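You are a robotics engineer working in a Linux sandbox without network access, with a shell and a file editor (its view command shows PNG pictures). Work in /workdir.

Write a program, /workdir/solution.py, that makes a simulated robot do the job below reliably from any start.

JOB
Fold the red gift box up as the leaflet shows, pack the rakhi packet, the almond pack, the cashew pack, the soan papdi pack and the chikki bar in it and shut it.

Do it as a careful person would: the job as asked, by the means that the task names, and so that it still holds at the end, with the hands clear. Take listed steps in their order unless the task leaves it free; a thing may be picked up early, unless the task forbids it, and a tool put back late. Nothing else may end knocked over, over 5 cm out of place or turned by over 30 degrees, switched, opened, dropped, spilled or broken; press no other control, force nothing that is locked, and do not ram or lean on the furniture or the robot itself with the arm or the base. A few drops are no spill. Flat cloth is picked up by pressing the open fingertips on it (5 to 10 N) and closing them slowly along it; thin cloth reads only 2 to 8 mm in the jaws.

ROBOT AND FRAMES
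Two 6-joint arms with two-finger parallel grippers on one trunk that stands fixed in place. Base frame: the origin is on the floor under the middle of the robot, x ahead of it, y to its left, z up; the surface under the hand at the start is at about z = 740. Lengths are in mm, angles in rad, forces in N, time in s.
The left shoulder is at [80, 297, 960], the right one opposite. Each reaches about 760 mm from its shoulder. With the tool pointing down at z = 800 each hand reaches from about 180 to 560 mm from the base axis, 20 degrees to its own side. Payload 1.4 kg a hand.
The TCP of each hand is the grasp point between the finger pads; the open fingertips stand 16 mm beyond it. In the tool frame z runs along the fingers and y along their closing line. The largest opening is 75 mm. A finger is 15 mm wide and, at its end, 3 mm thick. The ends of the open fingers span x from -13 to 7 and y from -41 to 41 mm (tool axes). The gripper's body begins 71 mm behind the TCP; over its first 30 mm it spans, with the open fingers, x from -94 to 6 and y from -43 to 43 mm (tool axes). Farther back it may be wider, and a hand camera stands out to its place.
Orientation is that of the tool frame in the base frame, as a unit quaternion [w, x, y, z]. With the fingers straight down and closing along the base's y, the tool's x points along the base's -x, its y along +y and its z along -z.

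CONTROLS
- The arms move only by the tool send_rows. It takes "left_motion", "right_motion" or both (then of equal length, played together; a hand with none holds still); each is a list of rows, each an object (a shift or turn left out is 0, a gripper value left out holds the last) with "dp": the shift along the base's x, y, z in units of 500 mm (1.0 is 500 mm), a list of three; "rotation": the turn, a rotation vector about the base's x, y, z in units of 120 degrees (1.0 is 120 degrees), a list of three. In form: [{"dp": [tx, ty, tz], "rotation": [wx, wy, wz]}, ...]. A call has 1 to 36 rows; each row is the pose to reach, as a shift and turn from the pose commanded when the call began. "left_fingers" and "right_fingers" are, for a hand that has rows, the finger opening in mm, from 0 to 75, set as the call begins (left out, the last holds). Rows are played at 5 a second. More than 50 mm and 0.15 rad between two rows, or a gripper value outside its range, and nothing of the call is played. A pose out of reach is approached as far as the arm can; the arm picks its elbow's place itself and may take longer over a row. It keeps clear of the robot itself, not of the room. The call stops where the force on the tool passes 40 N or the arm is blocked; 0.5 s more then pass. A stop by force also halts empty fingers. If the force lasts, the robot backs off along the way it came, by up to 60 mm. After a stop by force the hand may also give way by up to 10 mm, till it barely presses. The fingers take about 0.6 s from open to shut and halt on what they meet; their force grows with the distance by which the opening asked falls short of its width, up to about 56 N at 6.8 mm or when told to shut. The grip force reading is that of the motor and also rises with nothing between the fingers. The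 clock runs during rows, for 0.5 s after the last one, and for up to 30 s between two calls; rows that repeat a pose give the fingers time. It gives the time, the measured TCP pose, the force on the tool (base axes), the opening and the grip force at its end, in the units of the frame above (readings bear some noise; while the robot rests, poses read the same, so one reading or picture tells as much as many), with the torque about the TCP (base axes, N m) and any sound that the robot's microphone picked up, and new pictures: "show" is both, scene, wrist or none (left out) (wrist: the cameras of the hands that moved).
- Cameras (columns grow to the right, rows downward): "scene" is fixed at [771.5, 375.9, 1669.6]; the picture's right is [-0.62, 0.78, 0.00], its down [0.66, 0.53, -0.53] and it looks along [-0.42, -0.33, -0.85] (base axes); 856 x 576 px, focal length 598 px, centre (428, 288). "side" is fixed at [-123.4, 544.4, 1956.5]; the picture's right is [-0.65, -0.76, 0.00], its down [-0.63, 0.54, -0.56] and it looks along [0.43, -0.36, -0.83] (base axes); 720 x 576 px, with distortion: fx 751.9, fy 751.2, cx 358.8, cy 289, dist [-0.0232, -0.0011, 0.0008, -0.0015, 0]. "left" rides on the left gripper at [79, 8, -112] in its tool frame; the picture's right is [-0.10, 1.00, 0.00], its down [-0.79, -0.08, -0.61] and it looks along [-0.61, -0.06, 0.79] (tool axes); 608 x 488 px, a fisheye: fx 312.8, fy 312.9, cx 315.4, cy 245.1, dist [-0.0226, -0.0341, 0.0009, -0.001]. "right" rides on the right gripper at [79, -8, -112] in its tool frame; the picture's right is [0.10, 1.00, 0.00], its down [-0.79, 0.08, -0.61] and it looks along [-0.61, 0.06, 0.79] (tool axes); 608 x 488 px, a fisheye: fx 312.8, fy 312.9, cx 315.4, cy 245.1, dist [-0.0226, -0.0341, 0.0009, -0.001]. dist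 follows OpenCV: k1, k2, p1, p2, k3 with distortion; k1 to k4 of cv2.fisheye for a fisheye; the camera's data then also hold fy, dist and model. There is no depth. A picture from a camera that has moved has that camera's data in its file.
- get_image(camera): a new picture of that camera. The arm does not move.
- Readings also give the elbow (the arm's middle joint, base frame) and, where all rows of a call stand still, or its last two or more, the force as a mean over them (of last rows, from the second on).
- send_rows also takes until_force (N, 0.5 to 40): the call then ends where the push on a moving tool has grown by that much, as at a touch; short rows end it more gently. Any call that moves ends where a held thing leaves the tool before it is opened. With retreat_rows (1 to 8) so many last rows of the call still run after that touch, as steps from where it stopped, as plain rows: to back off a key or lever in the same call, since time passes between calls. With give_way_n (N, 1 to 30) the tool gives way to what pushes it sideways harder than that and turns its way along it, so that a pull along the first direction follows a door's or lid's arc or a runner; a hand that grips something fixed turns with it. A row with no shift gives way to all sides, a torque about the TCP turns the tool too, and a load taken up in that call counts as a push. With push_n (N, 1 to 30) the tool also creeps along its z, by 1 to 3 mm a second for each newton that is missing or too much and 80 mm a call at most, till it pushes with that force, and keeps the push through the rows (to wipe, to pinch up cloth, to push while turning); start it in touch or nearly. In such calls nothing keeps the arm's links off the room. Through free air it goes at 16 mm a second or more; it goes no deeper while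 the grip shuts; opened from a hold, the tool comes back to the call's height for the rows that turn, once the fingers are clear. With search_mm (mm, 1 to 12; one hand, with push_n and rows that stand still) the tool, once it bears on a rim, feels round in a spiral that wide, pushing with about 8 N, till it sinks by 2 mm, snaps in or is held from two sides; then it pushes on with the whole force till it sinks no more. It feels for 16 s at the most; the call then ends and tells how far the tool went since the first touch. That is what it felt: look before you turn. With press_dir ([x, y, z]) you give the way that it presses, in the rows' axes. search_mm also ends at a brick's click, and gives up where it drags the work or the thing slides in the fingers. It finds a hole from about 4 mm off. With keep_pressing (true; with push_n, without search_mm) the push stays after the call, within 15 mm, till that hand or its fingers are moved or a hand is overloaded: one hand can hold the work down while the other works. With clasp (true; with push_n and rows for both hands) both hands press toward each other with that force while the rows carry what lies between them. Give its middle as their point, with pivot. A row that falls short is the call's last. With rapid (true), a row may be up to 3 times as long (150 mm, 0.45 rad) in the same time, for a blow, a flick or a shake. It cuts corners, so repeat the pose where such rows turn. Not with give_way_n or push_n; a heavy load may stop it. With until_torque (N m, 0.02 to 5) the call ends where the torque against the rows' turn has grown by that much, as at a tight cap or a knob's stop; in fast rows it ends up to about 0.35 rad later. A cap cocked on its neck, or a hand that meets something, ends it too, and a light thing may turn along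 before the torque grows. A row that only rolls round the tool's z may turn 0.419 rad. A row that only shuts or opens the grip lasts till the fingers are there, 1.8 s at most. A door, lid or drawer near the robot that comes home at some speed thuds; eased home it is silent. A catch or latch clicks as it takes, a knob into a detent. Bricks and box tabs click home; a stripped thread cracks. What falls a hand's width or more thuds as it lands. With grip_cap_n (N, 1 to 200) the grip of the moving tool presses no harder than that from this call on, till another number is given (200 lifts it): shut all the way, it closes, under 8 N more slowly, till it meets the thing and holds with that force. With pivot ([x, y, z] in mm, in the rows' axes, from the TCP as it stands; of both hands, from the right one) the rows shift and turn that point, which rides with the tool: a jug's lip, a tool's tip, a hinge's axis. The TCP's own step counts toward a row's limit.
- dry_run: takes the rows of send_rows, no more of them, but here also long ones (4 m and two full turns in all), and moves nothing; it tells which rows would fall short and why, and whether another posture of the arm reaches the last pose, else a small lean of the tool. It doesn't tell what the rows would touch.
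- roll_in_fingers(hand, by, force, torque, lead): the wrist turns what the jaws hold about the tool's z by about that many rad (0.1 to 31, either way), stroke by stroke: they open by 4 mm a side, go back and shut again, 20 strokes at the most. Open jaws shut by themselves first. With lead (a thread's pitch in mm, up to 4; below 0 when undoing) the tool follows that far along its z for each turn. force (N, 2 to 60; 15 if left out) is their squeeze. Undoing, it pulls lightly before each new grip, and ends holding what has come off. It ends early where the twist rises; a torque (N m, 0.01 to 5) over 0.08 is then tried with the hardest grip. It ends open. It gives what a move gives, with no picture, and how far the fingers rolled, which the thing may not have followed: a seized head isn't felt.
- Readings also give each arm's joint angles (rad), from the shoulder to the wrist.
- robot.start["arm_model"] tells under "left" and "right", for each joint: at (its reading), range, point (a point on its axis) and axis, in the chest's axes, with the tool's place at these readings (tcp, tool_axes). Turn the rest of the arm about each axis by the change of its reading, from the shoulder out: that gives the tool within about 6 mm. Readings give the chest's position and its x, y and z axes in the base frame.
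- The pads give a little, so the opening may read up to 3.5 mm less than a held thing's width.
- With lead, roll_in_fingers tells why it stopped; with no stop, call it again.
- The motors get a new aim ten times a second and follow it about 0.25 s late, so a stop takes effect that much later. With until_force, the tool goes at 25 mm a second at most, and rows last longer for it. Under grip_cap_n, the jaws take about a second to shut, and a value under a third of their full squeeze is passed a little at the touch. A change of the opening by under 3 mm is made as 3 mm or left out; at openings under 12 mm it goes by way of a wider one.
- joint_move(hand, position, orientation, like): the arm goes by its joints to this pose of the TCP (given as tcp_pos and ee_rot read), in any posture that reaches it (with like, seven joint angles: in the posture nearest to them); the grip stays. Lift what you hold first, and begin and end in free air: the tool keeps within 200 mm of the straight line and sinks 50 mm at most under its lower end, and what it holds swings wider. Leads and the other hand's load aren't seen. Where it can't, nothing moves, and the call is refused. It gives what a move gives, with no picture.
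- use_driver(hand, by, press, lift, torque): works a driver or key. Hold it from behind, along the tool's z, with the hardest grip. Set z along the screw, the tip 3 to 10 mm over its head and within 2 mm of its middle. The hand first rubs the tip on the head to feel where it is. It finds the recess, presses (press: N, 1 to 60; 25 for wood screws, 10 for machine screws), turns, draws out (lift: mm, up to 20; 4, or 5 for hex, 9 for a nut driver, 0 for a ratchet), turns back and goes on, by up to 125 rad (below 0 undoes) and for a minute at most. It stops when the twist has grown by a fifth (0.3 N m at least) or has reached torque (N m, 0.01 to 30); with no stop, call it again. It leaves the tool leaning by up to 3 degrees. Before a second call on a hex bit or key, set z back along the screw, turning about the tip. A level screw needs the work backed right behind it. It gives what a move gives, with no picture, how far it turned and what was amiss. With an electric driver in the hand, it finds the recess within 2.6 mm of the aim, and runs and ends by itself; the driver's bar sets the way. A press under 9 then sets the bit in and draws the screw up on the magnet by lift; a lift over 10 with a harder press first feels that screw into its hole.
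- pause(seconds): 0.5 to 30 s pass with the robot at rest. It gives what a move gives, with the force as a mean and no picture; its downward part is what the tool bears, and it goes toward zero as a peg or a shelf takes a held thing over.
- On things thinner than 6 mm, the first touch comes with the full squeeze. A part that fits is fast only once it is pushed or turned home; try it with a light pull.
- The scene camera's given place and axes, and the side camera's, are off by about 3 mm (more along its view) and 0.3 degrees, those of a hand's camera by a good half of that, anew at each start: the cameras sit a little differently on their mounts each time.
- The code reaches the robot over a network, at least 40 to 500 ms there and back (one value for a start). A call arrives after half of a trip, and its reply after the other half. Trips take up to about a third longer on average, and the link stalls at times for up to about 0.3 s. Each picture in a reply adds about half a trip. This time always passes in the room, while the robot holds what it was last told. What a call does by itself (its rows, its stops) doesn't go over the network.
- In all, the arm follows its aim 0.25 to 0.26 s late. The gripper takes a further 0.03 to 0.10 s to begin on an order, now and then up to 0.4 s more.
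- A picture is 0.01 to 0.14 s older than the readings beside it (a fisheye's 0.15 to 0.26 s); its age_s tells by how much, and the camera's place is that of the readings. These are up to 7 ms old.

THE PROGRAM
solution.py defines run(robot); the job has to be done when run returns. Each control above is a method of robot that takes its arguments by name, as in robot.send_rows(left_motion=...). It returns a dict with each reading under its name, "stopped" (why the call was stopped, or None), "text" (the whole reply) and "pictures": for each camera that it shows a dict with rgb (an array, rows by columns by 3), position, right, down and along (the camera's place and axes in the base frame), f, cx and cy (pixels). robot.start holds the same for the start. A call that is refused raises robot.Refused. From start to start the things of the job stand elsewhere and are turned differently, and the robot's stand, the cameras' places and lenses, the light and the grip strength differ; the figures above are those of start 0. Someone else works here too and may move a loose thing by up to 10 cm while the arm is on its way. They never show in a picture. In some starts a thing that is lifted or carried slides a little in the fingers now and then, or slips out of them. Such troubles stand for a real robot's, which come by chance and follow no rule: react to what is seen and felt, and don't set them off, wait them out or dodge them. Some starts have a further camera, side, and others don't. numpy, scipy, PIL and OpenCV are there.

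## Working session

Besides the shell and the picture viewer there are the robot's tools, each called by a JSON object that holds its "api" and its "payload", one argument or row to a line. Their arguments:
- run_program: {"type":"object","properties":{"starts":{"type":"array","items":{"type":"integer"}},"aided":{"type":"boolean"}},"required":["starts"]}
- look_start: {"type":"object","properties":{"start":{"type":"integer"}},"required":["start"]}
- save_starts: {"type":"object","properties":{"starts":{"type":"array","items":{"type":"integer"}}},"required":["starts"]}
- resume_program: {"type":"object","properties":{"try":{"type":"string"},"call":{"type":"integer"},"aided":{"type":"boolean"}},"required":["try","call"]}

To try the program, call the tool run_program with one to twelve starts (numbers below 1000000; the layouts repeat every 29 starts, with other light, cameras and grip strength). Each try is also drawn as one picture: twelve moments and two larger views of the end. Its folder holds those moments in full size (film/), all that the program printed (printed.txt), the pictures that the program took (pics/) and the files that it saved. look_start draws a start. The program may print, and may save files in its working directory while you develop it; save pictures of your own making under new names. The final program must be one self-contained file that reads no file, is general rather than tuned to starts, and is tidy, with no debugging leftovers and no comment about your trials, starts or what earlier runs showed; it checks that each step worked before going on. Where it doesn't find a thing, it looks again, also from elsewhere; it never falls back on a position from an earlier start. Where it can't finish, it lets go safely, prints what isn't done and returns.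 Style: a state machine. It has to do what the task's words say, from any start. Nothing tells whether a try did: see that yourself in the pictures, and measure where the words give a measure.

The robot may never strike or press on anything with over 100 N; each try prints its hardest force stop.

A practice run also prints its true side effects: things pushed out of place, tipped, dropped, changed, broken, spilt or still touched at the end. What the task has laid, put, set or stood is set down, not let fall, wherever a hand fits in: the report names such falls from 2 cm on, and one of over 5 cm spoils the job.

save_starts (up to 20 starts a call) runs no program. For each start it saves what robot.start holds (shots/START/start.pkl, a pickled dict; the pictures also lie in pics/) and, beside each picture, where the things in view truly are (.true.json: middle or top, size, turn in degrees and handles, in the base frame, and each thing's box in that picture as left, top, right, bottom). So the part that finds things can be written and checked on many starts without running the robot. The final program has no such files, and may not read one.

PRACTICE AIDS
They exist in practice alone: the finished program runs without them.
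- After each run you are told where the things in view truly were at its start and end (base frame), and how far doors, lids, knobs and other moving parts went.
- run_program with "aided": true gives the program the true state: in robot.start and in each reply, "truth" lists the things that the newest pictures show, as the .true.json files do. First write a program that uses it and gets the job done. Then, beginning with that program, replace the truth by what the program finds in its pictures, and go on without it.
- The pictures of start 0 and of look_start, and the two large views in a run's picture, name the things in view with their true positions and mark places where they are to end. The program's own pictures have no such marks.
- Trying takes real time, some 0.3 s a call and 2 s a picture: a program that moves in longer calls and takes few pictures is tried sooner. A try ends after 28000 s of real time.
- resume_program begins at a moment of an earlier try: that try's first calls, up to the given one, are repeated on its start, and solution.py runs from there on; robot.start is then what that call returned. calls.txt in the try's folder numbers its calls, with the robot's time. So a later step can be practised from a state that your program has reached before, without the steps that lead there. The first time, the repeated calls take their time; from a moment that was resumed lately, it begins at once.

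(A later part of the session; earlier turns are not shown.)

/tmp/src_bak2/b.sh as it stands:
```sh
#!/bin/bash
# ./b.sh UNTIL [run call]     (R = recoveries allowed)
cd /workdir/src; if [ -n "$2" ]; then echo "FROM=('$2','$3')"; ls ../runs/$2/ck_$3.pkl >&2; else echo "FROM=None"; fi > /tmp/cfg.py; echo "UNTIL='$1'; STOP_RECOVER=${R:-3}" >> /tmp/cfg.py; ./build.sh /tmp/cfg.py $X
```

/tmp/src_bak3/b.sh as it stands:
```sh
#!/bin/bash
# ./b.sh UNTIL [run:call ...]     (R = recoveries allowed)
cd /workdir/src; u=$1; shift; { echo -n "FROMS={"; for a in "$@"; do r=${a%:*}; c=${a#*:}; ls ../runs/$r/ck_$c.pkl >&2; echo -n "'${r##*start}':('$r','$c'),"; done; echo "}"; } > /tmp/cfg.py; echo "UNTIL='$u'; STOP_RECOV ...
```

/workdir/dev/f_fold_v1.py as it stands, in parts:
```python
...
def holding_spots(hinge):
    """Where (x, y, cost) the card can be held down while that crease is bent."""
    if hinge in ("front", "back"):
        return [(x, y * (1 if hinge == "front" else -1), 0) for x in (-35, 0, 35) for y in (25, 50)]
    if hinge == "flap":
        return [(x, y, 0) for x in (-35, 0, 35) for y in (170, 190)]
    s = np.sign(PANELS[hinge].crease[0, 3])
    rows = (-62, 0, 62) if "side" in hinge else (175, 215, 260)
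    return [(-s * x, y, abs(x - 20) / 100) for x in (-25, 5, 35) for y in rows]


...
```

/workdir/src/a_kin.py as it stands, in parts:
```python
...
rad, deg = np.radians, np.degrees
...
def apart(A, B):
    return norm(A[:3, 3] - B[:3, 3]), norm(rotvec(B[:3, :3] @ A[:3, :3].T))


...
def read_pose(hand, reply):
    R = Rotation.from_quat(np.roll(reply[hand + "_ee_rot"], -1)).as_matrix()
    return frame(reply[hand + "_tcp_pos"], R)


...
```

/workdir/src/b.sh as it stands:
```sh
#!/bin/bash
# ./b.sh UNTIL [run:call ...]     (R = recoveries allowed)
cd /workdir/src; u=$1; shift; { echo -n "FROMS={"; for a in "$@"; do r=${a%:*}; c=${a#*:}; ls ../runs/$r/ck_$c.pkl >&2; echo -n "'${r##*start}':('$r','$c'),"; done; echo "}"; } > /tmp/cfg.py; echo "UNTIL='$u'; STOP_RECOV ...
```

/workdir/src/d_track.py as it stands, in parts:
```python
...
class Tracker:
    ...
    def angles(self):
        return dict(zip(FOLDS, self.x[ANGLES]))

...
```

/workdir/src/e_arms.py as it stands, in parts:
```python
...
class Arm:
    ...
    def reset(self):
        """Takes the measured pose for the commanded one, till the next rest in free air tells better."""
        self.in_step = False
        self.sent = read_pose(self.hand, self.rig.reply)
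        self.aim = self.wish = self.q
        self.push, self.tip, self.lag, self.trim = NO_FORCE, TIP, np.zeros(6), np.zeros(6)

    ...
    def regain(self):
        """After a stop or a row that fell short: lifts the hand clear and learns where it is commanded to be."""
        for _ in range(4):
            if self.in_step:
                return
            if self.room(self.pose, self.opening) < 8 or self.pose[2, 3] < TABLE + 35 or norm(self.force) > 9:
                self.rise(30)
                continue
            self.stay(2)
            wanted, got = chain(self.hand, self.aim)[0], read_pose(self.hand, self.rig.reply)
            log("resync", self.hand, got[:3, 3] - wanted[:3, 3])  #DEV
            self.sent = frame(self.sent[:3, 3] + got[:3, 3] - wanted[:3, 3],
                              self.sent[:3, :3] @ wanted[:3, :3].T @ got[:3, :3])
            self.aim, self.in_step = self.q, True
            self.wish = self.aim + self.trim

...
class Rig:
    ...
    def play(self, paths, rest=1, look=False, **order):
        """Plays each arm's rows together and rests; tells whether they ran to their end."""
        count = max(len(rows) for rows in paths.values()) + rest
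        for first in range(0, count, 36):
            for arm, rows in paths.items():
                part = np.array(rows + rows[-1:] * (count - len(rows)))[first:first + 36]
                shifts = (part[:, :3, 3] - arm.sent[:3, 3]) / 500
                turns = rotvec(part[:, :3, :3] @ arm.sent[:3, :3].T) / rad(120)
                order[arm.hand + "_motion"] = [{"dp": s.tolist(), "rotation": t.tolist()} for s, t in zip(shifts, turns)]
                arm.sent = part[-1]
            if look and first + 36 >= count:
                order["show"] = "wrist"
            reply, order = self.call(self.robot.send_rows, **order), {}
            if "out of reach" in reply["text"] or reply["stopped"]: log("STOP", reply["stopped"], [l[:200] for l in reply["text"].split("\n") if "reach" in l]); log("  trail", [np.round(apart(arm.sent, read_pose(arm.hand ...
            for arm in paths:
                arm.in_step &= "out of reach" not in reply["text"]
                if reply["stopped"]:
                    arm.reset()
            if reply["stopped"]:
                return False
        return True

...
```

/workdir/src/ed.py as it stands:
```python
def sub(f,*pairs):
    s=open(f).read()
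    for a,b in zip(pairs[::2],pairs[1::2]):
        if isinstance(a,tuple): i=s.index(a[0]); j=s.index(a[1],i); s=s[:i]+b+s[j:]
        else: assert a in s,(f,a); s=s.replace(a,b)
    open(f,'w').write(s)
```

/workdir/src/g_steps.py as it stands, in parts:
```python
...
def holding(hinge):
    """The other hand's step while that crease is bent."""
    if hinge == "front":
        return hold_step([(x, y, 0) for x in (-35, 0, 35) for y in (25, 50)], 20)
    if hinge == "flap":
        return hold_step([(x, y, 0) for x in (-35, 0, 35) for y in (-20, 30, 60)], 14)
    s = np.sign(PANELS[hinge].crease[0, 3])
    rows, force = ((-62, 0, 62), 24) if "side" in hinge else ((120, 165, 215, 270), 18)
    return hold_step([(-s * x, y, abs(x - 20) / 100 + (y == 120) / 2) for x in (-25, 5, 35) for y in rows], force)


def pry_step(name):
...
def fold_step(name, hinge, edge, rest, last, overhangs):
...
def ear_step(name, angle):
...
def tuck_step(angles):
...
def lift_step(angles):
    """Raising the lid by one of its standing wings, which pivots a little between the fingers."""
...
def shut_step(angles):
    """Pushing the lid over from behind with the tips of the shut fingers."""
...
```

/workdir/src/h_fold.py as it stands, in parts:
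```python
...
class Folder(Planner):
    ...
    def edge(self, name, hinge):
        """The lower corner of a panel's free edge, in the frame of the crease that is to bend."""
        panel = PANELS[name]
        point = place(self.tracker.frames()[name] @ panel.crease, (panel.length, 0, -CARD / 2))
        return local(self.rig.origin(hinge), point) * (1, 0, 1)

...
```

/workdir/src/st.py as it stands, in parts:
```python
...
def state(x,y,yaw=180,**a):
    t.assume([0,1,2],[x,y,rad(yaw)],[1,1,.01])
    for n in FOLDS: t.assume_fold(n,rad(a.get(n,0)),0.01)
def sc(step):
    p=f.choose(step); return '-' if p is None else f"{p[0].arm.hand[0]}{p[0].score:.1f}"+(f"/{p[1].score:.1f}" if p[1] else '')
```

```bash
cd /workdir/src; cat st.py mock.py m.sh ma.sh | cut -c1-220; grep -v settle ../runs/054_start36/out.txt | awk '$1>=349 && $1<=400' | grep -v scan | cut -c1-150 | head -40
```

```text
# planning study helpers
from mock import *
globals().update({k:v for k,v in vars(S).items() if not k.startswith('__')})
os.makedirs('/tmp/m',exist_ok=True); os.chdir('/tmp/m')
job=S.Job(Mock(12)); S.RIG=rig=job.rig; f=job.folder; t=rig.tracker; rig.table_edge=238
def state(x,y,yaw=180,**a):
    t.assume([0,1,2],[x,y,rad(yaw)],[1,1,.01])
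    for n in FOLDS: t.assume_fold(n,rad(a.get(n,0)),0.01)
def sc(step):
    p=f.choose(step); return '-' if p is None else f"{p[0].arm.hand[0]}{p[0].score:.1f}"+(f"/{p[1].score:.1f}" if p[1] else '')
# kinematic dry run of solution.py (perception stubbed): python3 mock.py start
import sys,os,pickle,numpy as np,time,importlib.util,json,glob
from scipy.spatial.transform import Rotation as Rot
sp=importlib.util.spec_from_file_location('sol','/workdir/solution.py'); S=importlib.util.module_from_spec(sp); sys.modules['sol']=S; sp.loader.exec_module(S)
EDGES={8:138,0:188,**dict.fromkeys((1,3,5,6,7,12,17),238),**dict.fromkeys((2,11,20,25),288),**dict.fromkeys((4,9,10,13),338)}
class Mock:
    class Refused(Exception): pass
    def __init__(s,n):
        s.n=n; s.start=pickle.load(open(f'/workdir/shots/{n}/start.pkl','rb')); s.true={}
        for f in glob.glob(f'/workdir/shots/{n}/pics/*.true.json'): s.true.update({t['name']:t for t in json.load(open(f))['things']})
        s.r={k:v for k,v in s.start.items() if k not in('pictures','truth')}; s.T={h:S.read_pose(h,s.r) for h in S.HANDS}
    def get_image(s,camera): return {'text':''}
    def send_rows(s,**k):
        text=''
        for h in S.HANDS:
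            if h+'_motion' not in k: continue
            rows=k[h+'_motion']; assert 1<=len(rows)<=36; T0=P=s.T[h]
            for r in rows:
                T=S.frame(T0[:3,3]+np.array(r['dp'])*500,S.spin(np.array(r['rotation'])*S.rad(120))@T0[:3,:3]); d,a=S.apart(P,T); assert d<=50 and a<=.15,(d,a); P=T
            s.T[h]=T; arm=S.RIG.arms[S.HANDS.index(h)]; T=S.chain(h,arm.aim)[0]
            s.r[h+'_tcp_pos']=T[:3,3].tolist(); s.r[h+'_ee_rot']=np.roll(Rot.from_matrix(T[:3,:3]).as_quat(),1).tolist(); s.r[h+'_contact_force']=list(-arm.push)
            if arm.push[2]<-26: text='heard: click, click'
            if h+'_fingers' in k: s.r[h+'_gripper_width']=k[h+'_fingers']+(9 if k.get('grip_cap_n',200)<100 else 0); s.r[h+'_finger_force']=9*(k.get('grip_cap_n',200)<100)
            if k.get(h+'_fingers')==0:
                for p in S.RIG.packs.values():
                    if S.norm(p.pose[:3,3]-arm.goal[:3,3])<22: s.r[h+'_gripper_width']=p.size[1]
        s.r['time_s']+=len(rows)*.2+.7
        return {**s.r,'stopped':None,'text':text}
def survey(job):
    m=job.rig.robot; f=job.finder; b=m.true['red gift box']; views=job.rig.views[-4:]
    job.tracker.assume([0,1,2],[*b['centre'][:2],S.rad(b['yaw'])],[1,1,.01]); job.rig.tracking=True
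    f.find_leaflet(views); f.learn_white(views); f.find_table(views)
    if m.n%29 in EDGES: job.rig.table_edge=EDGES[m.n%29]
    else: job.rig.table_edge=138+50*round((job.rig.table_edge-138)/50)
    y=min(S.WALLS.get(m.n%29,-430),min(m.true[n]['centre'][1] for n in S.SIZES)-62); job.rig.furniture['wall']=S.frame([500,y-192,1000]),np.array([700,200,700]); S.log('WALL',y)
    S.log('EDGE',job.rig.table_edge)
    job.look_everywhere()
    for n in S.SIZES: job.rig.packs[n]=S.Pack(n,S.tpose(m.true[n]))
    return S.State.CLEAR
S.Job.survey=survey; S.WALLS={12:-440,0:-484,1:-568,2:-436,4:-488,7:-488,9:-436,20:-540}
S.Rig.verify=lambda s:None; S.Rig.snap=lambda s,*a:[]
S.Finder.check_folds=lambda s,*a:True; S.Finder.check_packs=lambda s,*a:None; S.Finder.confirm=lambda s,*a:True; S.Finder.find_packs=lambda s,*a:None; S.Finder.find_carton=lambda s,*a:None
S.held=lambda *a:None; S.record=lambda *a:S.N.__setitem__(0,S.N[0]+1)
if __name__=='__main__':
    d=f'/tmp/m/{sys.argv[1]}'; os.makedirs(d,exist_ok=True); os.chdir(d); os.system('rm -f *'); t=time.time(); S.run(Mock(int(sys.argv[1]))); print('cpu',round(time.time()-t))
#!/bin/bash
cd /workdir/src; python3 mock.py ${1:-12}; grep -v -e '   settle' -e '^[0-9]*   ' -e ' see ' -e ' CK ' /tmp/m/${1:-12}/out.txt | cut -c1-${W:-170} | tail -${2:-30}
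#!/bin/bash
# mock on many layouts; prints a digest
cd /workdir/src; echo ${@:-$(seq 0 28)} | tr ' ' '\n' | OMP_NUM_THREADS=1 OPENBLAS_NUM_THREADS=1 xargs -P2 -I{} sh -c 'python3 mock.py {} > /tmp/m/p{}.txt 2>&1'
for n in ${@:-$(seq 0 28)}; do python3 digest.py /tmp/m/$n/out.txt $n; grep -A30 Traceback /tmp/m/p$n.txt | tail -4; done
349 see side 111/113  [1.4 2.4] 0.3 top=89/82 inner=90/97
349 CK FLAPS [409.  27.] -179 front=89 top=89 inner=90 side+=89 fore+=90 aft+=90 side-=88 fore-=90 aft-=90 wing-=9
349 t=736 FOLD THE WING-  right score 1.60 at [-119.  257.   23.] z [-0.17, 0.26, -0.95] x [0.0, 1.0, 0.3] | left score 0.28 at [  6. 118.  20.] z [0.
351 see left 153/162  [1.3 2.5] 0.4 
352   press left 18 [-1.   0.  21.7]
353 see right 83/100  [1.4 2.5] 0.4 
356   hook [ 41.  -16.9  -6.6] aim [ 43.5 -22.   -1.3] w 74.9 g 1.8 F [8. 0. 4.] tr 49 0.24 wing-=9 [408.0, 25.0, 741.0] -179.0 
357   sweep [ 16.9 -28.5  21.1] aim [  1.1 -22.   32.5] w 74.9 g 1.3 F [ 7. -2. -1.] tr 50 0.27 lid=7 wing-=25 [413.0, 22.0, 741.0] 176.0 
358   sweep [ -6.2 -39.3  -8.5] aim [-31.9 -22.    6.1] w 74.9 g 1.7 F [ 4. -2.  9.] tr 60 0.29 wing-=5 [422.0, 28.0, 741.0] 168.0 
359   more [ -8.8 -40.  -11.4] aim [-31.9 -22.    3.1] w 74.9 g 1.0 F [ 3. -3. 14.] tr 75 0.33 wing-=5 [422.0, 28.0, 741.0] 168.0 
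360 STOP stopped in row 9 (left hand): the force on the tool passed its limit at 40 N (the readings are from after the stop); the commanded pose is no
360   trail [[63.94, 0.1]]
362 see right 18/75 LOW [-13.6   0.5] 13.4 wing-=97/10
363 see scene 109/113  [0.7 1.7] 0.3 wing-=94/10
364 see side 97/99  [1.  1.8] 0.2 wing-=94/10
364 CK FLAPS [424.  29.] 168 front=89 top=89 inner=90 side+=89 fore+=90 aft+=90 side-=88 fore-=90 aft-=90 wing-=10
364 t=766 SLIDE THE CARTON  left score 1.92 at [102.   0.  29.] z [0.02, -0.0, -1.0] x [0.2, 1.0, 0.0] 
365 resync right [ 0.1 -0.4  1.3]
366 see left 165/167  [1.4 1.8] 0.1 top=89/82 inner=90/97
367 see left 165/167  [1.4 1.8] 0.1 top=89/82 inner=90/97
371   pinch [-58.6  66.9  99.7] aim [ 0.3  0.  12. ] w 0.0 g 0.4 F [ 0. -0.  2.] tr 118 0.31 side+=90 fore+=90 aft+=88 [423.0, 27.0, 741.0] 168.0 
374   dragged [65.  86.3 80.2] aim [112.5  28.6  13.4] w 0.0 g 0.1 F [-3.  1.  1.] tr 120 0.32 side+=90 fore+=90 aft+=88 aft-=89 wing-=10 [423.0, 27.0
375 predicted [380.6  32.4] -177.26227730445996
376 see left 143/145  [-1.6  1.2] 0.1 top=89/82 inner=90/97
377 see scene 158/162  [-0.6  1.8] 0.1 top=89/82 inner=90/97
378 see side 123/125  [-0.5  1.8] 0.1 top=89/82 inner=90/97
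378 CK FLAPS [423.  29.] 168 front=89 top=89 inner=90 side+=89 fore+=90 aft+=90 side-=88 fore-=90 aft-=90 wing-=9
378 t=792 SLIDE THE CARTON  left score 1.97 at [102.   0.  29.] z [0.03, -0.01, -1.0] x [0.2, 1.0, 0.0] 
379 see left 169/171  [-0.5  1.9] 0.1 top=89/82 inner=90/97
380 see left 169/171  [-0.5  1.9] 0.1 top=89/82 inner=90/97
384   pinch [-58.3  67.  100. ] aim [ 0.3  0.  12. ] w 0.0 g 11.9 F [ 0. -1.  1.] tr 118 0.31 side+=90 fore+=90 aft+=88 [423.0, 27.0, 741.0] 168.0 
387   dragged [65.2 84.8 78.8] aim [110.8  28.4  13.4] w 0.0 g 11.8 F [ 1. -1.  1.] tr 118 0.32 side+=90 fore+=90 aft+=88 aft-=89 wing-=10 [423.0, 27.
388 predicted [380.5  32.8] -177.23320278630266
389 see left 158/162  [-3.4  1.1] 0.0 top=89/82 inner=90/97
390 see scene 159/163  [-2.4  1.8] 0.1 top=89/82 inner=90/97
391 see side 124/126  [-2.2  1.9] 0.1 top=89/82 inner=90/97
391 CK FLAPS [421.  29.] 168 front=89 top=89 inner=90 side+=89 fore+=90 aft+=89 side-=88 fore-=90 aft-=90 wing-=9
391 t=814 SLIDE THE CARTON  left score 1.97 at [102.   0.  29.] z [0.02, -0.0, -1.0] x [0.2, 1.0, 0.0] 
392 see left 171/174  [-2.2  1.9] 0.1 top=89/82 inner=90/97
393 see left 169/171  [-2.2  2. ] 0.1 top=89/82 inner=90/97
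```

```bash
cd /workdir/src; cat > /tmp/e.py <<'EOF'
from ed import sub
sub('e_arms.py','''            for arm in paths:
                arm.in_step &= "out of reach" not in reply["text"]
                if reply["stopped"]:
                    arm.reset()
            if reply["stopped"]:
                return False
''','''            for arm in paths:
                arm.in_step &= "out of reach" not in reply["text"]
            if reply["stopped"]:
                for arm in self.arms:
                    arm.reset()
                return False
''','''        for _ in range(4):
            if self.in_step:
''','''        self.in_step &= bool(self.push.any() or apart(self.sent, read_pose(self.hand, self.rig.reply))[0] < 28)
        for _ in range(4):
            if self.in_step:
''')
sub('g_steps.py','((120, 165, 215, 270), 18)','((175, 215, 250, 280), 18)','abs(x - 20) / 100 + (y == 120) / 2)','abs(x - 20) / 100)')
EOF
./pp /tmp/e.py; R=3 ./b.sh END; cat > /tmp/t.py <<'EOF'
from st import *
import sys
rig.table_edge=138
A={'side+':90,'side-':90,'fore+':90,'fore-':90,'aft+':88,'aft-':88,'front':90,'top':90,'inner':90}
def fo(n,h,last): return lambda: fold_step(n,h,f.edge(n,h),t.angles[h],rad(last),False)
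S0={'top':2,'inner':8}; S1={**S0,'side-':86,'fore-':-30,'aft-':-30}; S2={**S1,'side+':86,'fore+':-30,'aft+':-30}
E={**A,'front':0,'top':2,'inner':8}
W={**A,'wing-':95,'wing+':95}
steps={'pI':({},lambda:pry_step('inner')),'pS-':(S0,lambda:pry_step('side-')),'fS-':({**S0,'side-':9},fo('side-','side-',163)),
'pS+':(S1,lambda:pry_step('side+')),'fS+':({**S1,'side+':10},fo('side+','side+',163)),
'e-':(S2,lambda:ear_step('fore-',rad(-30))),'a-':({**S2,'fore-':88},lambda:ear_step('aft-',rad(-30))),'e+':({**S2,'fore-':88,'aft-':88},lambda:ear_step('fore+',rad(-30))),'a+':({**E,'aft+':-30},lambda:ear_step('aft+',rad(-30))),
'fFr':(E,fo('inner','front',80)),'tuck':({**E,'front':35},lambda:tuck_step(t.angles)),
'pW-':(A,lambda:pry_step('wing-')),'fW-':({**A,'wing-':10},fo('wing-','wing-',171)),'pW+':({**A,'wing-':95},lambda:pry_step('wing+')),'fW+':({**A,'wing-':95,'wing+':10},fo('wing+','wing+',171)),
'pF':(W,lambda:pry_step('flap')),'fF':({**W,'flap':10},fo('flap','flap',142)),'lift':({**W,'flap':76},lambda:lift_step(t.angles)),'shut':({**W,'flap':76,'back':16},lambda:shut_step(t.angles))}
xs=eval(sys.argv[2]); ys=eval(sys.argv[3])
for k in sys.argv[1].split(','):
    a,mk=steps[k]; print(k,'x=',xs)
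    for y in ys:
        row=[]
        for x in xs: state(x,y,181.5,**a); row.append(sc(mk()))
        print(f'{y:4d}',' '.join(f'{r:>10}' for r in row),flush=True)
EOF
cp /tmp/t.py map.py; export OMP_NUM_THREADS=1 OPENBLAS_NUM_THREADS=1; (timeout 550 python3 map.py pS-,fS-,pS+,fS+,e-,a-,e+,a+ "[370,385,400,415]" "[-30,0,26,55]" > /tmp/m1.txt 2>&1 &  timeout 550 python3 map.py pW-,fW-,fW+,pF,fF,lift,shut,tuck "[370,385,400,415]" "[26,55,85,115]" > /tmp/m2.txt 2>&1; wait); paste /tmp/m1.txt /tmp/m2.txt | expand -t 52
```

```text
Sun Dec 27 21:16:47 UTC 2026
pS- x= [370, 385, 400, 415]                         pW- x= [370, 385, 400, 415]
 -30      r-0.0       r0.0      r-0.0      r-1.1      26       r1.1       r1.0       r1.0       r0.9
   0      r-0.3      r-0.3      l-0.4      l-1.3      55       r1.1       r1.0       r1.0       r0.9
  26       l0.0      l-0.2      l-0.2      l-0.4      85       r1.1       r1.0       r0.9       r0.7
  55       l0.6       l0.1       l0.1       l0.0     115       r1.0       r0.8       r0.8       r0.4
fS- x= [370, 385, 400, 415]                         fW- x= [370, 385, 400, 415]
 -30   r1.1/1.1   r0.7/1.0   r0.1/1.0  r-0.4/1.0      26   r1.6/0.7   r1.6/0.7   r1.4/0.7   r1.0/0.1
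   0   l1.2/1.1   l0.7/1.1   l0.2/1.1  l-0.3/1.1      55   r1.6/0.8   r1.6/0.2   r1.4/0.3   r0.8/0.3
  26   l1.2/1.1   l0.9/1.1   l0.4/1.1  l-0.1/1.0      85   r1.7/1.0   r1.6/0.4   r1.3/0.8   r0.9/0.6
  55   l1.2/1.0   l1.2/1.0   l0.7/1.0   l0.1/1.0     115   r1.6/0.9   r1.6/0.8   r1.3/0.9   r0.9/0.9
pS+ x= [370, 385, 400, 415]                         fW+ x= [370, 385, 400, 415]
 -30       r0.7       r1.0       r0.8       r0.5      26   r1.3/0.6   r1.6/0.5   r1.6/0.2   r1.6/0.4
   0       r0.5       r0.7       l0.6       l0.3      55   r1.3/0.7   r1.6/0.6   r1.6/0.6   r1.6/0.6
  26       l0.8       l1.1       l0.8       l0.6      85   r1.3/0.7   r1.6/0.7   r1.6/0.7   r1.6/0.7
  55       l0.9       l1.3       l1.0       l0.8     115   r1.2/1.0   r1.3/0.8   r1.3/0.7   r1.4/0.7
fS+ x= [370, 385, 400, 415]                         pF x= [370, 385, 400, 415]
 -30  r-3.4/0.7  l-0.1/0.9   l1.2/0.9   l1.2/0.9      26       r1.5       r1.5       r1.5       r1.5
   0  r-3.4/0.8  l-0.1/0.9   l1.2/0.9   l1.2/0.8      55       r1.6       r1.5       r1.5       r1.5
  26  r-3.4/0.8  l-0.1/0.8   l1.2/0.8   l1.2/0.8      85       r1.6       r1.5       r1.5       r1.5
  55  r-3.4/0.9  r-0.1/0.9   r1.2/0.8   r1.2/0.8     115       r1.5       r1.5       r1.5       r1.5
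e- x= [370, 385, 400, 415]                          fF x= [370, 385, 400, 415]
 -30          -  l-0.4/1.6  l-0.7/1.6  l-0.1/1.6      26   r1.9/1.6   r1.9/1.6   r1.9/1.5   r1.9/1.5
   0   l0.3/1.6   l0.4/1.6   l0.1/1.6   l0.1/1.6      55   r1.9/1.6   r1.9/1.6   r1.9/1.6   r1.9/1.6
  26   l0.6/1.6   l0.6/1.6   l0.3/1.6   l0.4/1.6      85   r1.9/1.6   r1.9/1.6   r1.9/1.6   r1.9/1.6
  55   l0.9/1.6   l0.7/1.6   l0.6/1.6   l0.6/1.6     115   r1.9/1.7   r1.9/1.6   r1.9/1.6   r1.9/1.6
a- x= [370, 385, 400, 415]                          lift x= [370, 385, 400, 415]
 -30   r0.7/1.5   r0.5/1.5   r0.6/1.5   r0.2/1.5      26   r1.5/0.6   r1.4/0.6   r1.4/0.6   r1.3/0.6
   0   r0.5/1.5   r0.3/1.5   r0.3/1.5   r0.2/1.5      55   r1.1/0.7   r1.2/0.6   r1.1/0.6   r1.0/0.6
  26   r0.3/1.6   r0.0/1.5   r0.1/1.5   r0.0/1.5      85   r0.3/0.7   r0.6/0.7   r0.8/0.7          -
  55          -  r-0.3/1.6  r-0.3/1.5  r-0.2/1.5     115          -          -          -          -
e+ x= [370, 385, 400, 415]                          shut x= [370, 385, 400, 415]
 -30          -          -  l-1.0/1.6  l-0.4/1.6      26   r1.9/1.9   r1.9/1.9   r1.9/1.9   r1.9/1.9
   0  l-0.6/1.6  l-0.1/1.6   l0.0/1.6   l0.2/1.6      55   r1.9/1.9   r1.9/1.9   r1.9/1.9   r1.9/1.9
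  26  l-0.1/1.6   l0.5/1.6   l0.6/1.6   l0.7/1.6      85   r1.9/1.9   r1.9/1.9   r1.9/1.9   r1.9/1.9
  55   l0.3/1.6   l1.1/1.6   l1.1/1.6   l1.1/1.6     115   r1.9/1.9   r1.9/1.9   r1.9/1.9   r1.9/1.9
a+ x= [370, 385, 400, 415]                          tuck x= [370, 385, 400, 415]
 -30   r0.9/1.4   r1.0/1.4   r1.1/1.4   r1.1/1.4      26   l1.9/1.1   l1.9/1.0   l1.9/1.0   l1.9/1.0
   0   r0.7/1.5   r0.8/1.5   r0.9/1.5   r0.9/1.4      55   l1.9/1.0   l1.9/1.0   l1.9/1.0   l1.9/1.0
  26   r0.2/1.5   r0.3/1.5   r0.4/1.5   r0.5/1.5      85   l2.0/1.0   l2.0/1.0   l1.9/1.0   l1.9/1.0
  55          -          -  r-1.1/1.5   r0.0/1.5     115   l2.0/1.0   l2.0/1.0   l2.0/0.9   l1.9/0.9
```

```bash
cd /workdir/src; wc -l *.py b.sh; cat k_job.py
```

```text
   194 a_kin.py
    85 b_cam.py
   131 c_carton.py
   189 d_track.py
    18 digest.py
    18 dr.py
    43 dv.py
   360 e_arms.py
     6 ed.py
   159 f_plan.py
    15 fl.py
   233 g_steps.py
   260 h_fold.py
   223 i_pack.py
   278 j_see.py
   310 k_job.py
    21 map.py
    45 mock.py
     4 sh.py
    10 st.py
    22 t1.py
    14 t2.py
    15 t3.py
    31 t4.py
    21 t5.py
    22 t6.py
    15 t7.py
    14 t8.py
    21 t9.py
    40 x1.py
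    11 x2.py
    11 x3.py
    70 x_dev.py
     3 b.sh
  2912 total
from j_see import *  #DEV
# ---------------------------------------------------------------- the job


class State(Enum):
    SURVEY = auto()
    CLEAR = auto()
    CENTRE = auto()
    SIDES = auto()
    EARS = auto()
    FRONT = auto()
    LOCK = auto()
    FLAPS = auto()
    BACK = auto()
    PACK = auto()
    SHUT = auto()
    WITHDRAW = auto()
    RELOCATE = auto()
    RECOVER = auto()
    END = auto()


# The stages of the work in their order: what each achieves, and the creases that it may bend.
STAGES = {
    State.SIDES: ("folding the sides up", family("side+") + family("side-")),
    State.EARS: ("folding the ears in", family("side+") + family("side-")),
    State.FRONT: ("folding the front wall", family("front")),
    State.LOCK: ("locking the front wall", family("front")),
    State.FLAPS: ("folding the wings and the flap", ["wing+", "wing-", "flap"]),
    State.BACK: ("folding the back wall", LID),
    State.PACK: ("packing", []),
    State.SHUT: ("shutting the lid", ["back", "lid"]),
}
HOME_SHIFTS = list(product((0, -12, 12), (0, -25, 25, 55, 85), (0, -3, 3)))  # x, y (mm) and heading (degrees)


class GiveUp(Exception):
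    """A step has failed too often."""


class Job:
    """The state machine. Each pass through a stage does one step; CLEAR and CENTRE make room before every step."""

    def __init__(self, robot):
        self.rig = Rig(robot)
        self.tracker, self.finder = self.rig.tracker, Finder(self.rig)
        self.folder, self.packer = Folder(self.rig), Packer(self.rig, self.finder)
        self.stage, self.tries = State.SIDES, Counter()
        self.leeway, self.home_shift, self.awkward = 8, HOME_SHIFTS[0], None

    def run(self, state=State.SURVEY):
        while state is not State.END:
            try:
                state = passing(self, state)  #DEV
                state = getattr(self, state.name.lower())()
            except OutOfReach as trouble:
                log("OUT OF REACH", trouble)  #DEV
                self.awkward, state = trouble.step, State.RELOCATE
            except (Trouble, self.rig.robot.Refused) as trouble:
                log("TROUBLE", trouble)  #DEV
                print("Trouble:", trouble)
                state = State.RECOVER
            except GiveUp as reason:
                log("GIVE UP", reason)  #DEV
                print("Giving up:", reason)
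                state = State.WITHDRAW

    def attempt(self, what, limit):
        self.tries[what] += 1
        if self.tries[what] > limit:
            raise GiveUp(f"could not {what}")

    def advance(self):
        self.stage = State(self.stage.value + 1)
        return self.stage if self.stage is State.WITHDRAW else State.CLEAR

    def angle(self, name):
        return deg(self.tracker.angles[name])

    def far_first(self, names):
        return sorted(names, key=lambda name: -place(self.tracker.box, PANELS[name].middle)[0])

    def inspect(self, *creases):
        """Checks the result of a step in the hand's last picture and those of the fixed cameras."""
        views = self.rig.views[-1:] + self.rig.snap()
        if not self.finder.check_folds(views, creases):
            raise Trouble("the carton does not look as expected")
        self.finder.check_packs(views)
        return State.CLEAR

    def home(self):
        """Where both hands reach all of the blank, its near edges well on the table or well over the table's edge."""
        edge, way = self.rig.table_edge, np.sign(-self.tracker.box[1, 1])
        x = max(edge + 170, 388) if edge < 255 else max(min(edge + 112, 408), edge + 65)
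        dx, dy, turn = self.home_shift
        return level_poses(np.array([x + dx, way * (26 + dy), TABLE, np.pi * (way > 0) + way * rad(1.5 + turn)]))

    def off_home(self):
        distance, turn = apart(self.tracker.box, self.home())
        return max(distance, 190 * turn)

    def keep_out(self, spare=0):
        """Boxes that cover the carton's way home, and the room that the fingers need round it there."""
        way = blend(self.home(), self.tracker.box, np.linspace(0, 1, 7), np.zeros(3))
        if self.off_home() < self.leeway:
            way = way[-1:]
        return [(T, half + (14 if i else 24) + spare) for i, box in enumerate(way)
                for T, half in panel_boxes(panel_frames(box, self.tracker.angles), NAMES)]

    def unpacked(self):
        return [name for name in SIZES if name not in self.rig.packs or self.rig.packs[name].seat is None]

    def look_everywhere(self):
        self.tries["look"] += 1
        return self.finder.look_around(LOOKOUTS[self.tries["look"] % 2 == 0])

    def survey(self):
        self.attempt("find the box", 3)
        views = self.rig.views[-4:] + self.look_everywhere()
        self.finder.find_carton(views)
        if agreement(views) < 0.66 or sum(view.found for view in views) < 200:
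            return State.SURVEY
        self.rig.tracking = True
        self.finder.find_leaflet(views)
        self.finder.learn_white(views)
        self.finder.find_table(views)
        self.finder.find_packs(views, list(SIZES))
        return State.CLEAR

    def clear(self):
        """Finds the packs that have gone missing, and moves those aside that lie in the way."""
        missing = [name for name in SIZES if name not in self.rig.packs and self.tries["find " + name] < 4]
        if missing:
            self.tries.update("find " + name for name in missing)
            self.finder.find_packs(self.look_everywhere(), missing)
            return State.CLEAR
        keep_out = self.keep_out()
        packs = [pack for pack in self.rig.packs.values() if pack.seat is None and pack.gap(pack.pose, keep_out) < 0.01]
        if not packs:
            return State.CENTRE
        pack = min(packs, key=lambda pack: (self.tries[f"move the {pack.name} aside"], -abs(pack.pose[1, 3])))
        self.attempt(f"move the {pack.name} aside", 8)
        self.packer.put_aside(pack, self.keep_out(10))
        return State.CLEAR

    def centre(self):
        """Slides the carton to where the hands can work on it."""
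        if self.off_home() < self.leeway:
            self.leeway = 28
            return self.stage
        self.attempt("slide the carton within reach", 16)
        self.leeway = 8 + self.tries["slide the carton within reach"] / 2
        distance, turn = apart(self.tracker.box, self.home())
        walled = min(self.angle("side+"), self.angle("side-")) > 55
        for part in np.array([1, 0.6, 0.3]) / max(distance / 110, turn / rad(24), 1):
            target = blend(self.tracker.box, self.home(), np.array([part]), np.zeros(3))[0]
            try:
                (self.folder.drag if walled else self.folder.slide)(target)
                return self.inspect()
            except OutOfReach:
                continue
        raise Trouble("the hands cannot get at the carton to slide it")

    def relocate(self):
        """Chooses a new home for the carton, where the hands can do the step that was out of their reach."""
        self.attempt("find a place to " + self.awkward.title, 5)
        before, scores = self.tracker.snapshot(), {}
        for self.home_shift in HOME_SHIFTS:
            self.tracker.restore(before)
            home = self.home()
            self.tracker.x[POSE] = *home[:2, 3], heading_of(home)
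            pair = self.folder.choose(self.awkward)
            scores[self.home_shift] = pair[0].score if pair else -9
            scores[self.home_shift] -= norm(np.divide(self.home_shift, (60, 90, 15))) + self.tries[self.awkward.title, self.home_shift]
        self.tracker.restore(before)
        self.leeway, self.home_shift = 8, max(scores, key=scores.get)
        self.tries[self.awkward.title, self.home_shift] += 1
        log("relocate", self.home_shift, round(scores[self.home_shift], 2))  #DEV
        return State.CLEAR

    def lifted(self, name, hinge):
        return self.folder.edge(name, hinge)[2] > 4.5 or self.folder.overhangs(name)

    def bend(self, name, hinge, last):
        """Pries a panel's edge off the table or, if it is clear of it, carries it round the hinge to that angle."""
        if self.lifted(name, hinge):
            self.attempt(f"fold the {hinge}", 5)
            self.folder.fold(name, hinge, rad(last))
            return self.inspect(*family(hinge))
        self.attempt(f"pry up the {name}", 6)
        self.folder.pry(name)
        self.rig.verify()
        return State.CLEAR

    def sides(self):
        if not self.lifted("inner", "front"):  # the hand has no room for this once the sides stand
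            return self.bend("inner", "front", 80)
        for name in self.far_first(["side+", "side-"]):
            if self.angle(name) < 70:
                return self.bend(name, name, 163)
        return self.advance()

    def ears(self):
        sides = self.far_first(["side+", "side-"])
        for side in sides:
            for name in family(side)[1:]:
                if self.angle(name) < 70:
                    self.attempt(f"fold the ear {name}", 4)
                    self.folder.fold_ear(name)
                    return self.inspect(name)
        for side in sides:
            if abs(self.angle(side) - 90) > 2.5 + 3 * self.tries[f"straighten the {side}"]:
                self.attempt(f"straighten the {side}", 4)
                self.folder.straighten(side, rad(91))
                self.rig.verify()
                return State.CLEAR
        return self.advance()

    def tucked(self):
        return min(self.angle("front"), (self.angle("top") + self.angle("inner")) / 2) > 72

    def front(self):
        if self.tucked():
            return self.advance()
        if self.angle("front") < 20:
            return self.bend("inner", "front", 80)
        self.attempt("tuck in the front", 4)
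        self.folder.tuck()
        return self.inspect("front", "top", "inner")

    def lock(self):
        if not self.tucked():
            self.stage, self.rig.clicks = State.FRONT, 0
            return State.CLEAR
        if self.rig.clicks >= 2:
            return self.advance()
        self.attempt("click the tabs home", 4)
        self.folder.click()
        return self.inspect("front", "top", "inner")

    def flaps(self):
        for name in self.far_first(["wing+", "wing-"]):
            if self.angle(name) < 80:
                return self.bend(name, name, 171)
        if self.angle("flap") < 66:  # creased any further, the flap would not bear on the front wall and hold the lid
            return self.bend("flap", "flap", 142 + 3 * self.tries["fold the flap"])
        return self.advance()

    def back(self):
        if self.angle("back") + self.angle("lid") > 8:
            self.folder.require(shut_step(self.tracker.angles))  # the carton is slid while it is still empty
            return self.advance()
        self.attempt("fold the back wall up", 4)
        self.folder.lift_lid()
        return self.inspect("back")

    def pack(self):
        for name in self.unpacked():
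            if name in self.rig.packs and self.tries["pack " + name] < 8:
                self.tries["pack " + name] += 1
                pack = self.rig.packs[name]
                pair = self.packer.choose_carry(pack, "box", self.packer.berths(pack))
                if pair:
                    self.packer.carry(pack, *pair)
                else:
                    self.packer.put_aside(pack, self.keep_out(10))
                return State.CLEAR
        return self.advance()

    def shut(self):
        if self.angle("back") + self.angle("lid") > 174:
            return self.advance()
        self.attempt("shut the lid", 4)
        self.folder.shut()
        for arm in self.rig.arms:
            arm.park()
        self.rig.snap("left")
        return self.inspect("back", "lid", "back", "lid")

    def recover(self):
        """Frees the hands, and finds the carton, its folds and the packs anew."""
        self.attempt("recover", 14)
        for arm in self.rig.arms:
            arm.release()
        if not self.rig.tracking:
            return State.SURVEY
        self.tracker.loosen(3, rad(2))
        views = self.look_everywhere()
        if agreement(views) < 0.75:
            self.finder.find_carton(views)
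        if not self.finder.check_folds(views, STAGES[self.stage][1] * 2):
            return State.RECOVER
        self.finder.find_packs(views, self.unpacked())
        return State.CLEAR

    def withdraw(self):
        for arm in self.rig.arms:
            try:
                arm.release()
                arm.park()
            except (Trouble, self.rig.robot.Refused) as trouble:
                print("Trouble:", trouble)
        undone = [what for stage, (what, _) in STAGES.items() if stage.value >= self.stage.value and what != "packing"]
        undone += ["packing the " + name for name in self.unpacked()]
        print("Not done: " + ", ".join(undone) if undone else "The box is folded, packed and shut.")
        return State.END


#FIN def run(robot):
#FIN     Job(robot).run()
```

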